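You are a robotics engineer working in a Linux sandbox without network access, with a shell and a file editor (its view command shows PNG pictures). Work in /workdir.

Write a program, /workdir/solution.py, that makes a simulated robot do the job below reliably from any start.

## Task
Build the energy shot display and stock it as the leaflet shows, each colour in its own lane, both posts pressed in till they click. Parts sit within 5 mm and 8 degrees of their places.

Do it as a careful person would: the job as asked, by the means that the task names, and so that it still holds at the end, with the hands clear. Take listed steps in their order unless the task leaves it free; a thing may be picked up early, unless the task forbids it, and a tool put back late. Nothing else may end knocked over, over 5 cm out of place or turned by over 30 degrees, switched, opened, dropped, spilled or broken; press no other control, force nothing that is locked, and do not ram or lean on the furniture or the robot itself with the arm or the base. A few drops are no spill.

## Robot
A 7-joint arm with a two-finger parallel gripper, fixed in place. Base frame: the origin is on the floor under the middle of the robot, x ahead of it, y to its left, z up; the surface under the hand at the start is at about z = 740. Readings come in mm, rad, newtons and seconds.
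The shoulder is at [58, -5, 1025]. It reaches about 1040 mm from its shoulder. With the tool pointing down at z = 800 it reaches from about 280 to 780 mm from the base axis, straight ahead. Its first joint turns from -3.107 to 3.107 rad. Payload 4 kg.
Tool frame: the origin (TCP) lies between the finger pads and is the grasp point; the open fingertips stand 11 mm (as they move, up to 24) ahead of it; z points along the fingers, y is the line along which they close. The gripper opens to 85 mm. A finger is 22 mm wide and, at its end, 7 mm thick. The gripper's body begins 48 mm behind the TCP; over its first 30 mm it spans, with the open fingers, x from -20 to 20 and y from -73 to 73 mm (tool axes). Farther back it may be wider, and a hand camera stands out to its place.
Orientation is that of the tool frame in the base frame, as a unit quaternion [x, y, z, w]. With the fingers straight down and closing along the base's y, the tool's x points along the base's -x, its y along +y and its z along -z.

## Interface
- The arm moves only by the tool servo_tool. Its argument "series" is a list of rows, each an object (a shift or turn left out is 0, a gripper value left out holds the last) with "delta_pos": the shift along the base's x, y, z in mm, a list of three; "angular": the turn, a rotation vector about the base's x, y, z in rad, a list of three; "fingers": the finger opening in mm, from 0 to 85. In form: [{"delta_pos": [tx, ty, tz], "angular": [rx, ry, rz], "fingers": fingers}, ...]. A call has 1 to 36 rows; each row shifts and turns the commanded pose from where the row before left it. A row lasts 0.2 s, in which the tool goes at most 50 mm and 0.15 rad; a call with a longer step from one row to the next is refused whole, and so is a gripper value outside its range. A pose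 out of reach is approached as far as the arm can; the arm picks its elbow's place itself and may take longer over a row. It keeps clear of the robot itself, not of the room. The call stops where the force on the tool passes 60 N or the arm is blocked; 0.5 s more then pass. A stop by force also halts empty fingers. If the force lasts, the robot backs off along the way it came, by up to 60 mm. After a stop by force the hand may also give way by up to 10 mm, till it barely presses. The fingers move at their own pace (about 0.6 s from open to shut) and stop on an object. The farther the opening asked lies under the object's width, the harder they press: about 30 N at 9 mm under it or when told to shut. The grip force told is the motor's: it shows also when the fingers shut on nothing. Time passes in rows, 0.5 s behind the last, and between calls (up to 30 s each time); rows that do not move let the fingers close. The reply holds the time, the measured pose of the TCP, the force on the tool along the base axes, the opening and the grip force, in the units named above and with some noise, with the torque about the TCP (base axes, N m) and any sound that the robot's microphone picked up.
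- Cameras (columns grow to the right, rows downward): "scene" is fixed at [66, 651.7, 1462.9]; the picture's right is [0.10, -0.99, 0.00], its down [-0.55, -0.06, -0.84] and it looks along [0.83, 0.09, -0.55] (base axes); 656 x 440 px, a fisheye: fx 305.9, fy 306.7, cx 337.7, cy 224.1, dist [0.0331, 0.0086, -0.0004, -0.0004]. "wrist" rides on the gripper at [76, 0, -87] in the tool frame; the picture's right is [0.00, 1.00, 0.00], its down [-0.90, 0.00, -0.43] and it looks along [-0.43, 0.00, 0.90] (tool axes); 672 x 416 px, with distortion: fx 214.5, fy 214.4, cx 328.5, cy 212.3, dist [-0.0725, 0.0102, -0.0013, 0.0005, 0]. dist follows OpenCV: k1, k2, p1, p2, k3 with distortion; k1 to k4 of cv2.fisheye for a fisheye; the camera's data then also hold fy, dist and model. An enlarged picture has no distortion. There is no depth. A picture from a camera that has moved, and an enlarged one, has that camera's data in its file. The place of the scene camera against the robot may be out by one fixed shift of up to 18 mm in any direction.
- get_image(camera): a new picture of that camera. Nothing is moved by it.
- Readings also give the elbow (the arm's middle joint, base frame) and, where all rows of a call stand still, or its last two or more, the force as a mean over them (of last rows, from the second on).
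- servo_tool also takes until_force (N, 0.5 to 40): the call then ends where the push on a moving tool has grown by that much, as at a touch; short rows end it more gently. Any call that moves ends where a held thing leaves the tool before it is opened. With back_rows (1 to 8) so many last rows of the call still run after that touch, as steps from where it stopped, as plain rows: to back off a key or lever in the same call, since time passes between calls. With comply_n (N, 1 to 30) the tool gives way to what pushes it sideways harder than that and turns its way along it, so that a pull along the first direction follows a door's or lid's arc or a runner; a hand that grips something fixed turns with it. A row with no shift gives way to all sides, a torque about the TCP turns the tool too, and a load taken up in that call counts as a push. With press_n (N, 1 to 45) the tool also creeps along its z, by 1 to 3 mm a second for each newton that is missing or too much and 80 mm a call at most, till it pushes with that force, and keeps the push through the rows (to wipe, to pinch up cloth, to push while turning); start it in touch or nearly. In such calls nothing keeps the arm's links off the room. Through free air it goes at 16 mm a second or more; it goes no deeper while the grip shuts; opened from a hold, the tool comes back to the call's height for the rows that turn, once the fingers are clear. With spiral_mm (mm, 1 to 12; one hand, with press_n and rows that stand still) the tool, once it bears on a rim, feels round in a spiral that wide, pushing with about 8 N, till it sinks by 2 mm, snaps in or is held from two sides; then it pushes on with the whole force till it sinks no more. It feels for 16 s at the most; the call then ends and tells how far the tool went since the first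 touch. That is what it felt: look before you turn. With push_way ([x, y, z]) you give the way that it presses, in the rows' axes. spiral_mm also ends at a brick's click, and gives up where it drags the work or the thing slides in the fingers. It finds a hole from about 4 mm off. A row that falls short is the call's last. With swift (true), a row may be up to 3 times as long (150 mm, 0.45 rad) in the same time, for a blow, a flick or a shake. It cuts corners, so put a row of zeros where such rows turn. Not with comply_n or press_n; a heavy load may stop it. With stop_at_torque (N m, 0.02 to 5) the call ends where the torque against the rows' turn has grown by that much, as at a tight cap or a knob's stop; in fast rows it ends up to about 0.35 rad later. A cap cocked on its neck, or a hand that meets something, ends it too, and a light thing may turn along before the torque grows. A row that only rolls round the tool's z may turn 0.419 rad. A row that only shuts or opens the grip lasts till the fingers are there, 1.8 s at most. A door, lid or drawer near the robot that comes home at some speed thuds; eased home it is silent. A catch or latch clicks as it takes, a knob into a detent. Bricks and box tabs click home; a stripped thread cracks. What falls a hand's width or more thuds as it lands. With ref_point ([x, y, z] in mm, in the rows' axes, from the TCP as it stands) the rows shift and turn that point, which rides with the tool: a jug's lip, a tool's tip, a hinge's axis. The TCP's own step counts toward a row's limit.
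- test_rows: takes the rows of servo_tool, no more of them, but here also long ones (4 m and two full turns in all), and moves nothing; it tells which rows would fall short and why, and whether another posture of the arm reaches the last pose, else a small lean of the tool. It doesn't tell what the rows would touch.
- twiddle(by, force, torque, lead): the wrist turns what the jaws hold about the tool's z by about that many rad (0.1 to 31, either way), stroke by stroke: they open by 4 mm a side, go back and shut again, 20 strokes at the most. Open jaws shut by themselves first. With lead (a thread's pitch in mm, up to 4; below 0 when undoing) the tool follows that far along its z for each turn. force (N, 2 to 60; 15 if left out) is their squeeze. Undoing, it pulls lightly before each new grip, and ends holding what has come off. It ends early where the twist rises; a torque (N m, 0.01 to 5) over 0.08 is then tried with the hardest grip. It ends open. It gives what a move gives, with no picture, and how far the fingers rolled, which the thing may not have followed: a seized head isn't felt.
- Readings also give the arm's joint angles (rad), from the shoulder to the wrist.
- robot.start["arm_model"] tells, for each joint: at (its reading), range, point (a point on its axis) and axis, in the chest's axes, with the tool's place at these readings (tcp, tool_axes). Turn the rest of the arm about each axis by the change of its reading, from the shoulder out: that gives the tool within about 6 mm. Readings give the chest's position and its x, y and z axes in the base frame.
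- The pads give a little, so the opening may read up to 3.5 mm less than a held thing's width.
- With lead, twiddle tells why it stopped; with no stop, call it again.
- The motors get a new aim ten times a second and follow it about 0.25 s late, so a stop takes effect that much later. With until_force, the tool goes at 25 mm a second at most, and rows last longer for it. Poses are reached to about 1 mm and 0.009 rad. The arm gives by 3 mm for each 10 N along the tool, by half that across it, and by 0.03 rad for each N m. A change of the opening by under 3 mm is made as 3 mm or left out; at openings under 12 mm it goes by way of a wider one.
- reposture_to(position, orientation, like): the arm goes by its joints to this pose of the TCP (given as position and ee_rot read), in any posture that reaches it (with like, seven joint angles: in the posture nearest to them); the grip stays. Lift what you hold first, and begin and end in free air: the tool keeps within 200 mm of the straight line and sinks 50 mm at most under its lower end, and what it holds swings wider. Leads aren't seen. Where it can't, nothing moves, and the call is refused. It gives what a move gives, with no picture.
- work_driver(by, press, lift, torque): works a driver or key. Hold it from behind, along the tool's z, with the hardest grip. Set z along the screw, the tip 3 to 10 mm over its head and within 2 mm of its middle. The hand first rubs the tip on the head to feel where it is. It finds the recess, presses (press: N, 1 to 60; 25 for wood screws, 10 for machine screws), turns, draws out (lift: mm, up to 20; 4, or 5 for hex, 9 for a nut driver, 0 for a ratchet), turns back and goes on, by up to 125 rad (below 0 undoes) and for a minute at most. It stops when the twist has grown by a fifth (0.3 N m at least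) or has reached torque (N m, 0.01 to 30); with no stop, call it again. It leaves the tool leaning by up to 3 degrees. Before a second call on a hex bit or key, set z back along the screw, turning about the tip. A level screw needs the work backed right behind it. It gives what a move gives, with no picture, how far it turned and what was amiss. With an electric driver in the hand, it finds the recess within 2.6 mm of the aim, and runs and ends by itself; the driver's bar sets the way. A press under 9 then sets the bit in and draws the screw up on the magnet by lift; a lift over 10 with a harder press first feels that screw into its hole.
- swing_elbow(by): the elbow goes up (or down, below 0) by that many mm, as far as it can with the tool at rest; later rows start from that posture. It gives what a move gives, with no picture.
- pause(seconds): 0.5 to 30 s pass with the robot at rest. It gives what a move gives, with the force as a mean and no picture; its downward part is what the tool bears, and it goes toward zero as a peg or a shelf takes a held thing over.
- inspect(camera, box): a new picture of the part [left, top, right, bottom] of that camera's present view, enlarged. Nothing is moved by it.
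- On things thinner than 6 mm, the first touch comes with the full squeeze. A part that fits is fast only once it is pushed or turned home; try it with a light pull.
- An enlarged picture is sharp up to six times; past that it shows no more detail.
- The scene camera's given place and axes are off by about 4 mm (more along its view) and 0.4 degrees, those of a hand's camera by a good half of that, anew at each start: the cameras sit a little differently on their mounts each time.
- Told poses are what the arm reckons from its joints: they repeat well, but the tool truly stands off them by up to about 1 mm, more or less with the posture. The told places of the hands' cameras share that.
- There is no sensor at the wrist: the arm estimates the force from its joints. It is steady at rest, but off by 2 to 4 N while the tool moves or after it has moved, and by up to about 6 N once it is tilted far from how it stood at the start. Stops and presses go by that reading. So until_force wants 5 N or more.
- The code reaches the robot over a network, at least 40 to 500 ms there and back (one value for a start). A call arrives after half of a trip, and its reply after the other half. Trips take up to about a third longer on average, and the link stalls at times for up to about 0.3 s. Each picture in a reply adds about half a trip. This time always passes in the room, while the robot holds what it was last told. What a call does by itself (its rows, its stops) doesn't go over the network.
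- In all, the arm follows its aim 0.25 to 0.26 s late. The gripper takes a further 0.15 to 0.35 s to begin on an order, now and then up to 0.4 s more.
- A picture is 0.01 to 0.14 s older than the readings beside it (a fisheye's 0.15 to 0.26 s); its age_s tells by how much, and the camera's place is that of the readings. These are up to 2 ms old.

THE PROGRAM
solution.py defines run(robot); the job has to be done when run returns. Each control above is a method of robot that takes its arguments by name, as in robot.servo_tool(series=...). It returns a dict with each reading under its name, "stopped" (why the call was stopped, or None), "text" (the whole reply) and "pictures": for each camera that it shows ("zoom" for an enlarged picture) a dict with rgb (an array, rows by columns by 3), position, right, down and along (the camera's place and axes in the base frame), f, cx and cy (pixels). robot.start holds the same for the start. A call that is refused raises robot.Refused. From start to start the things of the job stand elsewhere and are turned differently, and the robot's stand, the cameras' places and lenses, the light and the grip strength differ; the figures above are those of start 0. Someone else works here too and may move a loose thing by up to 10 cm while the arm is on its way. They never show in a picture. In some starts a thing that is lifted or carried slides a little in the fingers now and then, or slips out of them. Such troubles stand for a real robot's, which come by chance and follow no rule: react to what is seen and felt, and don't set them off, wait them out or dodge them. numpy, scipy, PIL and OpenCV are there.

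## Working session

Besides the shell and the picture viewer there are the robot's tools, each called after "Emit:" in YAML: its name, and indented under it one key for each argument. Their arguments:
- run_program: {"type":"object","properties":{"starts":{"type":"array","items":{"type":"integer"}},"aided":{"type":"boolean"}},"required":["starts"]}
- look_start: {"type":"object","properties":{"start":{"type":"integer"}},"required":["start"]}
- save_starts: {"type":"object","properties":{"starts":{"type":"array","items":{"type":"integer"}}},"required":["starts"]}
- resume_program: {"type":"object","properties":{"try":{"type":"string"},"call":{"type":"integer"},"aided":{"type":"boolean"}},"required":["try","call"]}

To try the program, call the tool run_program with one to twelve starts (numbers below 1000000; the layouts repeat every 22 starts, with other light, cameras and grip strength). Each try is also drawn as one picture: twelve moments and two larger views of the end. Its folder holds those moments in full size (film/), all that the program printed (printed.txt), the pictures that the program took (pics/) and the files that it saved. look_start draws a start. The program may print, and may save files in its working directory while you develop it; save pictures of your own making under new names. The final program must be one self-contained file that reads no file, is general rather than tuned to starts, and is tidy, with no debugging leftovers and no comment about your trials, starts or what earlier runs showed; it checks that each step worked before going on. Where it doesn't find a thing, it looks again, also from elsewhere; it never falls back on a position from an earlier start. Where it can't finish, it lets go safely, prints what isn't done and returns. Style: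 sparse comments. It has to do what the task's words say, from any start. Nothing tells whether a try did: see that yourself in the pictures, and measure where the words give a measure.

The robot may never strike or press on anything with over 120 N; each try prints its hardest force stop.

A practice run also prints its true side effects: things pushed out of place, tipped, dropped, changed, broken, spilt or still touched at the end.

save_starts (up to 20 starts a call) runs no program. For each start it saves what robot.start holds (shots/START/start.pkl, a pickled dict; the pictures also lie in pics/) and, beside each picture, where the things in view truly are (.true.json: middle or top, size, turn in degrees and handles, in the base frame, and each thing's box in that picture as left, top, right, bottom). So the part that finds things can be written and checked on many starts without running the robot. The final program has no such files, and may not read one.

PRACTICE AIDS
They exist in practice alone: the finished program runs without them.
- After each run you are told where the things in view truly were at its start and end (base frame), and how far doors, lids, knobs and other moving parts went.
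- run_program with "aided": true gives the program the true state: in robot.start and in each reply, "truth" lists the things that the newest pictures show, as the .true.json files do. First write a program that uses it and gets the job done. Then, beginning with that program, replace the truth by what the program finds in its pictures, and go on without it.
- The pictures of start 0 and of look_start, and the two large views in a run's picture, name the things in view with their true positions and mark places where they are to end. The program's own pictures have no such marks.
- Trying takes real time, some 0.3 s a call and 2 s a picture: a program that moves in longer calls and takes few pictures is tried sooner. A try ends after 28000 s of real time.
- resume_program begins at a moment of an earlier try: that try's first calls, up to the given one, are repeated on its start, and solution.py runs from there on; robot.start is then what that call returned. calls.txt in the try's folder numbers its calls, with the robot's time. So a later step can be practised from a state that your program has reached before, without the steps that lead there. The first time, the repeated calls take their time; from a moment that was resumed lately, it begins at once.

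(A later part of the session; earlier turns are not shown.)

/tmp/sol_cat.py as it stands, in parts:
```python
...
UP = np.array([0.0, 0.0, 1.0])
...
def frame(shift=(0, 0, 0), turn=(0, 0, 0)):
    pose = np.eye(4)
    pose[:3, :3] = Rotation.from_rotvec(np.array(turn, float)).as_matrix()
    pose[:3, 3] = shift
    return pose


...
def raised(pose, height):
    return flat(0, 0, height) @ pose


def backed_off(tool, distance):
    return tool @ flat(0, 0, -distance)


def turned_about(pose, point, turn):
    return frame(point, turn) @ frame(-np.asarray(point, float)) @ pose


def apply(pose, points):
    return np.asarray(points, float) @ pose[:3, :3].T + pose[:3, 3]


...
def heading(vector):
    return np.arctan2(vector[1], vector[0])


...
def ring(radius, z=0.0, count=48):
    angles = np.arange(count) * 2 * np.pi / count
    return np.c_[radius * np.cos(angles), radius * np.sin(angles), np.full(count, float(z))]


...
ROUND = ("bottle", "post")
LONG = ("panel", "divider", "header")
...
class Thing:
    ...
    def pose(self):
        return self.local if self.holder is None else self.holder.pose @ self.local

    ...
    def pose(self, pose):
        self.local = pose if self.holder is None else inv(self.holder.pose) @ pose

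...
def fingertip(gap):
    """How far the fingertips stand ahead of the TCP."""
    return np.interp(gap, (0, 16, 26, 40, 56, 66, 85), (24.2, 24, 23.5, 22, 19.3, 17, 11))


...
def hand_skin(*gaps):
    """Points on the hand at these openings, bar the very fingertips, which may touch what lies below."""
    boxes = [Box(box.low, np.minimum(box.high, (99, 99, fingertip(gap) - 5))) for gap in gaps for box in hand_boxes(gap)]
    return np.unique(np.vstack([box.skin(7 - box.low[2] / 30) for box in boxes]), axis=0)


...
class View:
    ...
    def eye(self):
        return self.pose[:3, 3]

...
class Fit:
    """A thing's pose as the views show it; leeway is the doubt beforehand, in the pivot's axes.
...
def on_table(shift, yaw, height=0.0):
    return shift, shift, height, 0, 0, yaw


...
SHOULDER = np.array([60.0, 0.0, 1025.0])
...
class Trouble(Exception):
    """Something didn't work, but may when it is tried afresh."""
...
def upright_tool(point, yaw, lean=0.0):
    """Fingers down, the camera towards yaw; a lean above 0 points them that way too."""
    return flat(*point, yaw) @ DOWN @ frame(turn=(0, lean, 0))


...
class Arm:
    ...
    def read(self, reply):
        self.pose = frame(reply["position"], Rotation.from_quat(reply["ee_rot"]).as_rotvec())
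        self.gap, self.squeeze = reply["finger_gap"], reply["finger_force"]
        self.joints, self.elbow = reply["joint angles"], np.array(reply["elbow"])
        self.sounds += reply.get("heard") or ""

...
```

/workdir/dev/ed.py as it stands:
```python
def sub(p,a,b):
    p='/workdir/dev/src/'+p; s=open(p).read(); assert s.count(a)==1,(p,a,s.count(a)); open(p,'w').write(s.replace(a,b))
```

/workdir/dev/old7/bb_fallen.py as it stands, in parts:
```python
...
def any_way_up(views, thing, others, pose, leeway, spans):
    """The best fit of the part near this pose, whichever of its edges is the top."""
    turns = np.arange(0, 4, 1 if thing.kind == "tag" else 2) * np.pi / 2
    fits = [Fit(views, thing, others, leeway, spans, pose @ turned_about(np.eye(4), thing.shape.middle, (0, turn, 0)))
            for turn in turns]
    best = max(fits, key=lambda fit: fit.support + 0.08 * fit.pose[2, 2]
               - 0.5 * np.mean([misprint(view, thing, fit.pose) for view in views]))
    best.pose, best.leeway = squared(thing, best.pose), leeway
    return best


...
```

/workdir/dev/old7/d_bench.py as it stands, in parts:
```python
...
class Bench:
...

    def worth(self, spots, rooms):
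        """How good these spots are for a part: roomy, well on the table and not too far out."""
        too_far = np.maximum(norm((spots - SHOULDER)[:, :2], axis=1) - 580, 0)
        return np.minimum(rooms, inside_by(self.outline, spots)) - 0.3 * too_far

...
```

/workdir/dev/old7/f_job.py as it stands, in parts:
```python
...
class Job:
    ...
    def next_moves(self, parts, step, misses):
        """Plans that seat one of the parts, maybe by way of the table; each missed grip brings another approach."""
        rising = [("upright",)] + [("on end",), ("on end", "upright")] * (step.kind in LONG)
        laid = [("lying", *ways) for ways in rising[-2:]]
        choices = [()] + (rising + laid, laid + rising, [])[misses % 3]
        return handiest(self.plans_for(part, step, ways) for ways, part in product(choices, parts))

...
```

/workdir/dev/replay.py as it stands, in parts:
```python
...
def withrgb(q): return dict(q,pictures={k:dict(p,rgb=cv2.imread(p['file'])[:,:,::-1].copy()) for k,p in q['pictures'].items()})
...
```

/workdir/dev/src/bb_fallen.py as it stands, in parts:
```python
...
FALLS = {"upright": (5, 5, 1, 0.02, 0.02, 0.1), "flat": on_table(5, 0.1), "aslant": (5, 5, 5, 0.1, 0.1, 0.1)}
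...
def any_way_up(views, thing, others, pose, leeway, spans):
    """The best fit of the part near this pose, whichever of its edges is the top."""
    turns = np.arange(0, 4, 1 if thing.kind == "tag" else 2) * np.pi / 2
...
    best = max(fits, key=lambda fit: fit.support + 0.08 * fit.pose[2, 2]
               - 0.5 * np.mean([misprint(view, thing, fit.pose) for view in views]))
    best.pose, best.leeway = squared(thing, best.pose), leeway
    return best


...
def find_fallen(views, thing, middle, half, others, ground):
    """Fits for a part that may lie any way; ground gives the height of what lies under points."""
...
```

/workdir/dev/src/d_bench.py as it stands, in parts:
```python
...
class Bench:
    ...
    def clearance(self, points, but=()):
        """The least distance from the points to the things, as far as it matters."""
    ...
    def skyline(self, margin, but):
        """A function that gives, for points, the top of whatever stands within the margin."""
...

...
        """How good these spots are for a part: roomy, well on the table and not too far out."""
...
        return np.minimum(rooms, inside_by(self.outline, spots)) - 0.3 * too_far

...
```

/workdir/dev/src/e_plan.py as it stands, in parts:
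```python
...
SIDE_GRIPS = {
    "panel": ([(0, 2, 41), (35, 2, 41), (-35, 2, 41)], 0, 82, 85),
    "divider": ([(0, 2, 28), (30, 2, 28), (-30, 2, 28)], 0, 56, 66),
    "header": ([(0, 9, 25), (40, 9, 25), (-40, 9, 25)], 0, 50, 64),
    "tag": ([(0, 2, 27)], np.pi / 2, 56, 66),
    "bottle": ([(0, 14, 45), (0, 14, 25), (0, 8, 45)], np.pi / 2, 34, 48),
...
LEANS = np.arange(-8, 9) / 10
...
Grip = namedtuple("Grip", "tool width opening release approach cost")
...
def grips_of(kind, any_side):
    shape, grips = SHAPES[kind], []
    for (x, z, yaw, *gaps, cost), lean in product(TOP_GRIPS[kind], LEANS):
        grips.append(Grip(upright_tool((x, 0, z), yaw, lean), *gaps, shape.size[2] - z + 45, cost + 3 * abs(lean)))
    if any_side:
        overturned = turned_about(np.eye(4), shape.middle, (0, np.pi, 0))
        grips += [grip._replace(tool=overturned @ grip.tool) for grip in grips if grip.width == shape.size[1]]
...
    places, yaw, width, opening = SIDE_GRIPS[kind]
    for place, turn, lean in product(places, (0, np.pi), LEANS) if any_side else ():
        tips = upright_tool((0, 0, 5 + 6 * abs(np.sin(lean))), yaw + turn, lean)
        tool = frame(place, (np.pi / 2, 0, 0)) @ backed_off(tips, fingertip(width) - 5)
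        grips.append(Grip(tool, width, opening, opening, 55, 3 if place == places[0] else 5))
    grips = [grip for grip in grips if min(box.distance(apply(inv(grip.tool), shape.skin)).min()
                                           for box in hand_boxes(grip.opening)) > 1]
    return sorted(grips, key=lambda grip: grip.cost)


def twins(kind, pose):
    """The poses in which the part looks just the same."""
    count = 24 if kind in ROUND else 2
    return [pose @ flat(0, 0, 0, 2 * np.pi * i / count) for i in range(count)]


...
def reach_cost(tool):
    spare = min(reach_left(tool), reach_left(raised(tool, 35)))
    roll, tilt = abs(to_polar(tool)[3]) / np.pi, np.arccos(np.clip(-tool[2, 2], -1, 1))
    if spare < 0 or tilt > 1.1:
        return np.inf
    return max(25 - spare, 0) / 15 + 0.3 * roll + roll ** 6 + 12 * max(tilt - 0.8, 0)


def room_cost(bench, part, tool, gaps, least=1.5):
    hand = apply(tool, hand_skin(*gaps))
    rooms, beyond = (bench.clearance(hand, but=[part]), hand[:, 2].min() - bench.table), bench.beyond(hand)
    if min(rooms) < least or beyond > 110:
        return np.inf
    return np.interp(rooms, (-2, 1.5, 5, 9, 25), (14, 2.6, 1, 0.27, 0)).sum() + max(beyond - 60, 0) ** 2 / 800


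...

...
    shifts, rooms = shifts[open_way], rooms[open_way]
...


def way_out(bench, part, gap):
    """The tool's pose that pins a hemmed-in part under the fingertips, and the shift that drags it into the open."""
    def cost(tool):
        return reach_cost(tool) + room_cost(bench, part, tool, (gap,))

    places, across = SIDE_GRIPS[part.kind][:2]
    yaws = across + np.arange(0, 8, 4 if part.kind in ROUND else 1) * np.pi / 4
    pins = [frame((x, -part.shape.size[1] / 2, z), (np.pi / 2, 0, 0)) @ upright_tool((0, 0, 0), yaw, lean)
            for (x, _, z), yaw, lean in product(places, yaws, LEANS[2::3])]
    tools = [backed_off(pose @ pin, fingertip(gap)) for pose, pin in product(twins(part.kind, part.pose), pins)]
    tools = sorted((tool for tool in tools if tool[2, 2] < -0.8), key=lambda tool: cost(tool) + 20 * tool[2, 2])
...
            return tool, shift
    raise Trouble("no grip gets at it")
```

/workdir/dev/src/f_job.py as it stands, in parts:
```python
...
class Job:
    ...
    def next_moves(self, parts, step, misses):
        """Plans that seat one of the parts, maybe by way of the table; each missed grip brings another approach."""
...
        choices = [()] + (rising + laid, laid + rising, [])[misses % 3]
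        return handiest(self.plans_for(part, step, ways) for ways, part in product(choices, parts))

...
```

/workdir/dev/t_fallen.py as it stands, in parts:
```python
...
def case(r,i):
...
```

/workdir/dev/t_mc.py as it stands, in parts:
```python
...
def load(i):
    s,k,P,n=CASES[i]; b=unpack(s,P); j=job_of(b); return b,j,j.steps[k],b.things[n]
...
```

```bash
cd /workdir/dev && python3 - <<'E'
from ed import sub
sub('e_plan.py','''    places, yaw, width, opening = SIDE_GRIPS[kind]
    for place, turn, lean in product(places, (0, np.pi), LEANS) if any_side else ():
''','''    # A tag may also be pinched by its faces, at any edge or corner.
    for eighth, lean in product(range(8), LEANS[::2]) if any_side and kind == "tag" else ():
        pinch = frame(shape.middle, (0, eighth * np.pi / 4, 0)) @ upright_tool((0, 0, 17 + eighth % 2 * 11), 0, lean)
        grips.append(Grip(backed_off(pinch, 14), 5, 14, 14, 50, 5))
    places, yaw, width, opening = SIDE_GRIPS[kind]
    for place, turn, lean in product(places, (0, np.pi), LEANS) if any_side else ():
''')
s=open('src/e_plan.py').read()
a=s.index("def way_out")
s=s[:a]+'''def drags_for(bench, part):
    """Straight shifts that are open to a hemmed-in part; first those after which the hand fits round it."""
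    lengths = np.arange(15, 280, 15)
    shifts = np.array([ring(length, count=72) for length in lengths])
    rooms = np.array([[bench.clearance(part.skin + shift, [part]) for shift in row] for row in shifts])
    open_way = np.minimum.accumulate(rooms + 0.03 * lengths[:, None]) > -5
    shifts, rooms = shifts[open_way], rooms[open_way]
    places, _, width, opening = SIDE_GRIPS[part.kind]
    along = heading(part.pose[:, 0 if width == part.shape.size[2] else 2])
    hands = [apply(upright_tool(apply(part.pose, (x, 0, z)), along + turn), hand_skin(opening)[::4] - 15 * UP)
             for (x, _, z), turn in zip(places, (0, np.pi, 0))]
    hand_rooms = np.array([max(bench.clearance(hand + shift, [part]) for hand in hands) for shift in shifts])
    worth = bench.worth(part.middle + shifts, 40) + 5 * hand_rooms.clip(-5, 8) + 0.4 * rooms
    return shifts[np.argsort(norm(shifts, axis=1) / 20 - worth)]


def way_out(bench, part, gap):
    """The tool's pose that pins a hemmed-in part under the fingertips, and the shift that drags it into the open."""
    def cost(tool):
        return reach_cost(tool) + room_cost(bench, part, tool, (gap,))

    places, across = SIDE_GRIPS[part.kind][:2]
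    yaws = across + np.arange(0, 8, 4 if part.kind in ROUND else 1) * np.pi / 4
    pins = [frame((x, -part.shape.size[1] / 2, z), (np.pi / 2, 0, 0)) @ upright_tool((0, 0, 0), yaw, lean)
            for (x, _, z), yaw, lean in product(places, yaws, LEANS[2::3])]
    tools = [backed_off(pose @ pin, fingertip(gap)) for pose, pin in product(twins(part.kind, part.pose), pins)]
    tools = sorted((tool for tool in tools if tool[2, 2] < -0.8), key=lambda tool: cost(tool) + 20 * tool[2, 2])
    for shift, tool in product(drags_for(bench, part)[:100], [tool for tool in tools[:20] if cost(tool) < np.inf]):
        if all(cost(frame(share * shift) @ tool) < np.inf for share in np.linspace(1, 0, 8)):
            return tool, shift
    raise Trouble("no grip gets at it")
'''
open('src/e_plan.py','w').write(s)
sub('d_bench.py','''    def worth(self, spots, rooms):
        """How good these spots are for a part: roomy, well on the table and not too far out."""
        too_far = np.maximum(norm((spots - SHOULDER)[:, :2], axis=1) - 580, 0)
''','''    def worth(self, spots, rooms, far=580):
        """How good these spots are for a part: roomy, well on the table and not too far out."""
        too_far = np.maximum(norm((spots - SHOULDER)[:, :2], axis=1) - far, 0)
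''')
sub('e_plan.py','bench.worth(part.middle + shifts, 40)','bench.worth(part.middle + shifts, 35, far=660)')
sub('f_job.py','''        rising = [("upright",)] + [("on end",), ("on end", "upright")] * (step.kind in LONG)
        laid = [("lying", *ways) for ways in rising[-2:]]
''','''        rising = [("upright",)] + [("on end",), ("on end", "upright"), ("on end", "on end")] * (step.kind not in ROUND)
        laid = [("lying", *ways) for ways in rising[step.kind in LONG:]]
''')
sub('bb_fallen.py','''    fits = [Fit(views, thing, others, leeway, spans, pose @ turned_about(np.eye(4), thing.shape.middle, (0, turn, 0)))
            for turn in turns]
''','''    guesses = [pose @ turned_about(np.eye(4), thing.shape.middle, (0, turn, 0)) for turn in turns]
    tops = [apply(guess, thing.shape.corners)[:, 2].max() for guess in guesses]
    fits = [Fit(views, thing, others, leeway, spans, raised(guess, tops[0] - top)) for guess, top in zip(guesses, tops)]
''')
E
cat > t_x.py <<'E'
from t_fallen import *
L=replay.load('027:67')
for i,calls in ((3,(456,459,462)),):
    c,V,b,th,T=case('027:67',i)
    C=[]
    for k in range(453,464):
        if L[k][2]['pictures'] and 'zoom' in L[k][2]['pictures']: C.append(View(list(replay.withrgb(L[k][2])['pictures'].values())[0],V[0].mount,85))
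    for z in (1,3):
        FALLS['upright']=(5,5,z,.02,.02,.1)
        f=find_fallen(V,th,c['middle'],150,b.things,b.skyline(0,th))[0]
        g=any_way_up(C,th,b.things,f.pose,f.leeway,(9,6,3,1.5))
        for x in (f,g): print(len(C),z,round(x.support,2),x.pose[2,:3],apply(x.pose,th.shape.corners)[:,2].min()-b.table)
c,V,b,th,T=case('027:72',0)
f=find_fallen(V,th,c['middle'],150,b.things,b.skyline(0,th))[0]
g=Fit(V,th,b.things,on_table(3,.05,6),(6,3,2,1),f.pose); print(f.pose[2,3]-b.table-2.5,g.pose[2,3]-b.table-2.5)
E
python3 t_x.py; timeout 450 python3 t_mc.py run 160,240,6,162,30,70,190,272,270
```

```text
3 1 0.84 [ 0. -0.  1.] 19.795258926081942
3 1 0.77 [ 0.99  0.12 -0.07] 15.763810721015602
3 3 0.85 [ 0. -0.  1.] 19.644288457181574
3 3 0.77 [ 0.99  0.12 -0.08] 15.937080772959689
20.00000000000034 19.77882161480659
```

```bash
cd /workdir; wc -l dev/src/*; cat dev/build.sh
```

```text
  327 dev/src/a_geometry.py
  332 dev/src/b_vision.py
  126 dev/src/bb_fallen.py
  213 dev/src/c_arm.py
  247 dev/src/d_bench.py
  194 dev/src/e_plan.py
  332 dev/src/f_job.py
 1771 total
#!/bin/sh
cd /workdir/dev
if [ "$1" = final ]; then cat src/*.py > ../solution.py; else cat src/*.py x_log.py $1 > ../solution.py; fi
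python3 -m py_compile ../solution.py && wc -l ../solution.py
```

```bash
cd /workdir/dev; cat src/e_plan.py; cat t_mc.py
```

```text
# ---------------------------------------------------------------- choosing grips

# From the part's top. Along the part, height, yaw, width, opening to take it, opening to let go, cost.
TOP_GRIPS = {
    "panel": [(x, 72, 0, 5, 24, 16, cost) for x, cost in ((28, 0), (0, 0.4), (-28, 0.6), (55, 1.2), (-55, 1.5))],
    "divider": [(x, 50, 0, 5, 24, 16, cost) for x, cost in ((0, 0), (25, 0.3), (-25, 0.6))],
    "header": [(x, 38, 0, 22, 42, 36, cost) for x, cost in ((35, 0), (0, 1), (-35, 2))],
    "tag": [(0, 45, np.pi / 2, 56, 72, 63, 0)],
    "bottle": [(0, 66, 0, 34, 50, 41, 0), (0, 75, 0, 34, 50, 41, 0.5), (0, 101, 0, 26, 40, 33, 2)],
    "post": [(0, 106, 0, 16, 36, 30, 0), (0, 128, 0, 16, 36, 30, 1.5)],
}
# From the side of a part that lies. Places (along, reach past the middle, height), yaw, width, opening.
SIDE_GRIPS = {
    "panel": ([(0, 2, 41), (35, 2, 41), (-35, 2, 41)], 0, 82, 85),
    "divider": ([(0, 2, 28), (30, 2, 28), (-30, 2, 28)], 0, 56, 66),
    "header": ([(0, 9, 25), (40, 9, 25), (-40, 9, 25)], 0, 50, 64),
    "tag": ([(0, 2, 27)], np.pi / 2, 56, 66),
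    "bottle": ([(0, 14, 45), (0, 14, 25), (0, 8, 45)], np.pi / 2, 34, 48),
    "post": ([(0, 7, 75), (0, 7, 105), (0, 7, 45)], np.pi / 2, 16, 30),
}
LEANS = np.arange(-8, 9) / 10
RESTS = {"upright": [(0, 0, 0)], "on end": [(0, np.pi / 2, 0), (0, -np.pi / 2, 0)], "lying": [(-np.pi / 2, 0, 0)]}
TRIES = {"upright": 3, "on end": 40, "lying": 40}

Grip = namedtuple("Grip", "tool width opening release approach cost")
Plan = namedtuple("Plan", "cost part grip start goal")


@lru_cache(maxsize=None)
def grips_of(kind, any_side):
    shape, grips = SHAPES[kind], []
    for (x, z, yaw, *gaps, cost), lean in product(TOP_GRIPS[kind], LEANS):
        grips.append(Grip(upright_tool((x, 0, z), yaw, lean), *gaps, shape.size[2] - z + 45, cost + 3 * abs(lean)))
    if any_side:
        overturned = turned_about(np.eye(4), shape.middle, (0, np.pi, 0))
        grips += [grip._replace(tool=overturned @ grip.tool) for grip in grips if grip.width == shape.size[1]]
    # A tag may also be pinched by its faces, at any edge or corner.
    for eighth, lean in product(range(8), LEANS[::2]) if any_side and kind == "tag" else ():
        pinch = frame(shape.middle, (0, eighth * np.pi / 4, 0)) @ upright_tool((0, 0, 17 + eighth % 2 * 11), 0, lean)
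        grips.append(Grip(backed_off(pinch, 14), 5, 14, 14, 50, 5))
    places, yaw, width, opening = SIDE_GRIPS[kind]
    for place, turn, lean in product(places, (0, np.pi), LEANS) if any_side else ():
        tips = upright_tool((0, 0, 5 + 6 * abs(np.sin(lean))), yaw + turn, lean)
        tool = frame(place, (np.pi / 2, 0, 0)) @ backed_off(tips, fingertip(width) - 5)
        grips.append(Grip(tool, width, opening, opening, 55, 3 if place == places[0] else 5))
    grips = [grip for grip in grips if min(box.distance(apply(inv(grip.tool), shape.skin)).min()
                                           for box in hand_boxes(grip.opening)) > 1]
    return sorted(grips, key=lambda grip: grip.cost)


def twins(kind, pose):
    """The poses in which the part looks just the same."""
    count = 24 if kind in ROUND else 2
    return [pose @ flat(0, 0, 0, 2 * np.pi * i / count) for i in range(count)]


def resting_places(bench, part, way):
    """Poses on free spots of the table. The panel lies on the foot, and stands on end only in a slot."""
    rests = [frame(turn=turn) @ frame(-part.shape.middle) for turn in RESTS[way]]
    spots = [apply(bench.foot.pose, FOOT_TOP * UP)] if (part.kind, way) == ("panel", "lying") else bench.free_spots()
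    spots = [flat(*spot, yaw) for spot in spots for yaw in np.arange(12) * np.pi / 6]
    if (part.kind, way) == ("panel", "on end"):
        spots = [spot for seat in (PANEL_SEAT, *DIVIDER_SEATS) for spot in twins("panel", bench.foot.pose @ seat)]
    return [spot @ raised(rest, -apply(rest, part.shape.corners)[:, 2].min()) for spot in spots for rest in rests]


def on_foot(bench, part, pose):
    return apply(pose, part.shape.corners)[:, 2].min() > bench.table + SEAT_FLOOR / 2


def reach_cost(tool):
    spare = min(reach_left(tool), reach_left(raised(tool, 35)))
    roll, tilt = abs(to_polar(tool)[3]) / np.pi, np.arccos(np.clip(-tool[2, 2], -1, 1))
    if spare < 0 or tilt > 1.1:
        return np.inf
    return max(25 - spare, 0) / 15 + 0.3 * roll + roll ** 6 + 12 * max(tilt - 0.8, 0)


def room_cost(bench, part, tool, gaps, least=1.5):
    hand = apply(tool, hand_skin(*gaps))
    rooms, beyond = (bench.clearance(hand, but=[part]), hand[:, 2].min() - bench.table), bench.beyond(hand)
    if min(rooms) < least or beyond > 110:
        return np.inf
    return np.interp(rooms, (-2, 1.5, 5, 9, 25), (14, 2.6, 1, 0.27, 0)).sum() + max(beyond - 60, 0) ** 2 / 800


def sight_cost(bench, part, goal, tool):
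    """How much of the part's lower end is hidden just before it goes in."""
    above = raised(goal, 30)
    eye = (raised(tool, 30) @ bench.arm.mount.told)[:3, 3]
    outline = apply(above, part.shape.edges(apply(inv(above), eye))[0])
    low = outline[outline[:, 2] < outline[:, 2].min() + 20]
    return 2 * np.any([t.hides(eye, low, 2) for t in bench.things if t is not part], axis=0).mean()


def standing_cost(bench, part, goal):
    skin = apply(raised(goal, 40 * on_foot(bench, part, goal)), part.shape.skin)
    room = min(bench.clearance(skin, but=[part]), inside_by(bench.outline, skin).min() + 8)
    return np.inf if room < 8 else max(18 - room, 0) / 4


def putting_cost(bench, part, grip, to_table, goal, tool):
    return (room_cost(bench, part, tool, (grip.width, grip.release))
            + (standing_cost(bench, part, goal) if to_table else sight_cost(bench, part, goal, tool)))


def cheapest(poses, grip, limit, further_cost):
    best = (limit, None)
    poses = [pose for pose in poses if (pose @ grip.tool)[2, 2] < -0.4]
    for cost, pose in sorted(((reach_cost(pose @ grip.tool), pose) for pose in poses), key=lambda pair: pair[0]):
        if cost < best[0]:
            best = min(best, (cost + further_cost(pose, pose @ grip.tool), pose), key=lambda pair: pair[0])
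    return best


def planner(bench, part, pose, to_table=False):
    """A function that finds the grip to take the part from this pose to one of some goals, if there is one."""
    @lru_cache(maxsize=None)
    def taking(index):
        gaps = grips[index].width, grips[index].opening
        return cheapest(twins(part.kind, pose), grips[index], np.inf,
                        lambda _, tool: room_cost(bench, part, tool, gaps, -2 if to_table else 1.5))

    def best_plan(goals):
        best = Plan(np.inf, part, None, None, None)
        for index, grip in enumerate(grips):
            if grip.cost < best.cost and grip.cost + taking(index)[0] < best.cost:
                cost, start = taking(index)
                putting, goal = cheapest(goals, grip, best.cost - grip.cost - cost,
                                         partial(putting_cost, bench, part, grip, to_table))
                if goal is not None:
                    best = Plan(grip.cost + cost + putting, part, grip, start, goal)
        return best

    grips = grips_of(part.kind, to_table)
    return best_plan


def handiest(routes):
    """The first list of plans without an awkward one in it, or else the least awkward."""
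    best, least = [], np.inf
    for plans in filter(None, routes):
        awkward = max(plan.cost for plan in plans) + len(plans)
        if awkward < least:
            best, least = plans, awkward
        if least < 11:
            break
    return best


def route(bench, part, pose, seats, ways):
    """Plans that take the part to a seat, resting it on the table in each of the ways first; none if that fails."""
    best_plan = planner(bench, part, pose, to_table=bool(ways))
    if not ways:
        return [plan for plan in [best_plan(seats)] if plan.grip]
    plans = sorted((best_plan([place]) for place in resting_places(bench, part, ways[0])), key=lambda plan: plan.cost)
    routes = ([plan] + route(bench, part, plan.goal, seats, ways[1:]) for plan in plans[:TRIES[ways[0]]] if plan.grip)
    return min(islice((plans for plans in routes if len(plans) > 1), 6), default=[],
               key=lambda plans: sum(plan.cost for plan in plans))


def drags_for(bench, part):
    """Straight shifts that are open to a hemmed-in part; first those after which the hand fits round it."""
    lengths = np.arange(15, 280, 15)
    shifts = np.array([ring(length, count=72) for length in lengths])
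    rooms = np.array([[bench.clearance(part.skin + shift, [part]) for shift in row] for row in shifts])
    open_way = np.minimum.accumulate(rooms + 0.03 * lengths[:, None]) > -5
    shifts, rooms = shifts[open_way], rooms[open_way]
    places, _, width, opening = SIDE_GRIPS[part.kind]
    along = heading(part.pose[:, 0 if width == part.shape.size[2] else 2])
    hands = [apply(upright_tool(apply(part.pose, (x, 0, z)), along + turn), hand_skin(opening)[::4] - 15 * UP)
             for (x, _, z), turn in zip(places, (0, np.pi, 0))]
    hand_rooms = np.array([max(bench.clearance(hand + shift, [part]) for hand in hands) for shift in shifts])
    worth = bench.worth(part.middle + shifts, 35, far=660) + 5 * hand_rooms.clip(-5, 8) + 0.4 * rooms
    return shifts[np.argsort(norm(shifts, axis=1) / 20 - worth)]


def way_out(bench, part, gap):
    """The tool's pose that pins a hemmed-in part under the fingertips, and the shift that drags it into the open."""
    def cost(tool):
        return reach_cost(tool) + room_cost(bench, part, tool, (gap,))

    places, across = SIDE_GRIPS[part.kind][:2]
    yaws = across + np.arange(0, 8, 4 if part.kind in ROUND else 1) * np.pi / 4
    pins = [frame((x, -part.shape.size[1] / 2, z), (np.pi / 2, 0, 0)) @ upright_tool((0, 0, 0), yaw, lean)
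            for (x, _, z), yaw, lean in product(places, yaws, LEANS[2::3])]
    tools = [backed_off(pose @ pin, fingertip(gap)) for pose, pin in product(twins(part.kind, part.pose), pins)]
    tools = sorted((tool for tool in tools if tool[2, 2] < -0.8), key=lambda tool: cost(tool) + 20 * tool[2, 2])
    for shift, tool in product(drags_for(bench, part)[:100], [tool for tool in tools[:20] if cost(tool) < np.inf]):
        if all(cost(frame(share * shift) @ tool) < np.inf for share in np.linspace(1, 0, 8)):
            return tool, shift
    raise Trouble("no grip gets at it")
"""t_mc.py make N | run [ids] : my own rough drop model -> planner chain"""
import os; os.environ['OMP_NUM_THREADS']=os.environ['OPENBLAS_NUM_THREADS']='1'
from lib import *
import mujoco,multiprocessing as mp,collections
cv2.setNumThreads(1)
def geoms(t):
    out=''
    if t.kind=='foot':
        out='<geom type="box" size=".136 .105 .014" pos="0 0 .014"/>'
        return out
    for s in t.shape.solids:
        if isinstance(s,Box): out+='<geom type="box" size="%f %f %f" pos="%f %f %f"/>'%(*(s.high-s.low)/2000,*(s.high+s.low)/2000)
        else: out+='<geom type="cylinder" size="%f %f" pos="0 0 %f"/>'%(s.radius/1000,(s.top-s.bottom)/2000,(s.top+s.bottom)/2000)
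    return out
def settle(b,th,vel=np.zeros(6)):
    free=[th]+[t for t in b.things if t.kind=='bottle' and t.holder is None and t is not th]
    x='<mujoco><option timestep="0.001" cone="elliptic"/><default><geom condim="6" friction="0.5 0.003 0.0002" solref="0.005 1"/></default><worldbody><geom type="plane" size="3 3 1" pos="0 0 %f"/>'%(b.table/1000)
    for t in free+[t for t in b.things if t not in free]:
        q=Rotation.from_matrix(t.pose[:3,:3]).as_quat()
        x+='<body pos="%f %f %f" quat="%f %f %f %f">%s%s</body>'%(*t.pose[:3,3]/1000,q[3],*q[:3],'<freejoint/>'*(t in free),geoms(t))
    m=mujoco.MjModel.from_xml_string(x+'</worldbody></mujoco>'); d=mujoco.MjData(m); d.qvel[:6]=vel
    mujoco.mj_step(m,d,2500)
    for i,t in enumerate(free):
        q=d.qpos[7*i:7*i+7]; t.holder=None; t.pose=squared(t,frame(1000*q[:3],Rotation.from_quat([*q[4:],q[3]]).as_rotvec()))
def job_of(b):
    j=Job.__new__(Job); j.bench=b; j.arm=b.arm; j.steps=j.leaflet_steps(); return j
def pack(b): return [(t.kind,t.colour,t.pose,None if t.holder is None else b.things.index(t.holder)) for t in b.things]
def unpack(s,P):
    b=bench_of(s); b.things=[Thing(*p[:3]) for p in P]; b.foot=b.things[0]
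    for t,p in zip(b.things,P):
        if p[3] is not None: t.hand_to(b.things[p[3]])
    return b
def make(s):
    R=np.random.default_rng(s); b=bench_of(s); j=job_of(b); out=[]
    for h in b.things:
        if h.kind in HANDLES: h.pose=frame(j.pull_needed(h))@h.pose
    for k,step in enumerate(j.steps):
        plan=j.next_moves(j.parts_for(step),step,0); th=plan[0].part; a,g=plan[0].start,plan[-1].goal
        for rep in range(2):
            c=unpack(s,pack(b)); t=c.things[b.things.index(th)]; f=R.uniform(0.02,0.98); t.holder=None
            def at(f):
                pa,pg=to_polar(a@plan[0].grip.tool),to_polar(g@plan[-1].grip.tool); p=pa+f*(pg-pa); way=abs(pg[1]-pa[1])*p[0]
                p[0]=min(p[0],max(540,pa[0]-f*way,pg[0]-(1-f)*way)); return from_polar(p)@inv(plan[0].grip.tool)
            t.pose=at(f)@frame(turn=R.normal(size=3)*0.06); sky=c.skyline(40,t)
            t.pose=raised(t.pose,(sky(t.skin)+R.uniform(25,60)-t.skin[:,2]).max())
            settle(c,t,np.r_[0.1*unit((at(f+.01)-at(f))[:3,3]*(1,1,0)),R.normal(size=3)*0.7])
            out.append((s,k,pack(c),c.things.index(t)))
        th.holder=b.foot; th.pose=g
    return out
def load(i):
    s,k,P,n=CASES[i]; b=unpack(s,P); j=job_of(b); return b,j,j.steps[k],b.things[n]
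def chain(i):
    b,j,step,th=load(i); out=''; t0=time.time(); ok=False
    for _ in range(8):
        plans=j.next_moves([th],step,0)
        if not plans:
            try: p,s=way_out(b,th,26 if th.kind=='bottle' else 12)
            except Trouble: out+=' NONE'; break
            if 'D' in out and out.count('D')>=3: break
            th.pose=frame(s+UP)@th.pose; settle(b,th,np.r_[0,0,0,(8*inv(th.pose)[:3,:3]@unit(np.cross(UP,s)))*(np.ptp(th.corners[:,2])>45)]); out+=' D%.0f'%norm(s); continue
        plan=plans[0]; out+=' %s%.0f'%('S' if len(plans)==1 else 'ELU'[np.abs(plan.goal[2,:3]).argmax()],plan.cost)
        if len(plans)==1: ok=True; break
        th.pose=plan.goal
    return i,th.kind,ok,out,time.time()-t0
CASES=pickle.load(open('mc.pkl','rb')) if os.path.exists('mc.pkl') else []
if __name__=='__main__':
    if sys.argv[1]=='make': pickle.dump(sum(mp.Pool(2).map(make,range(22,42),1),[]),open('mc.pkl','wb'))
    else:
        ids=eval(sys.argv[2]); R=pickle.load(open('mcres.pkl','rb')) if os.path.exists('mcres.pkl') else {}
        for r in mp.Pool(2).imap_unordered(chain,ids,1): R[r[0]]=r; pickle.dump(R,open('mcres.pkl','wb'))
        for kind in TOP_GRIPS:
            v=[R[i] for i in ids if R[i][1]==kind]
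            if v: print(kind,sum(r[2] for r in v),'/',len(v),'drag',sum('D' in r[3] for r in v),'t %.0f'%np.mean([r[4] for r in v]),'|',';'.join('%d%s'%(r[0],r[3]) for r in v if not r[2]))
```

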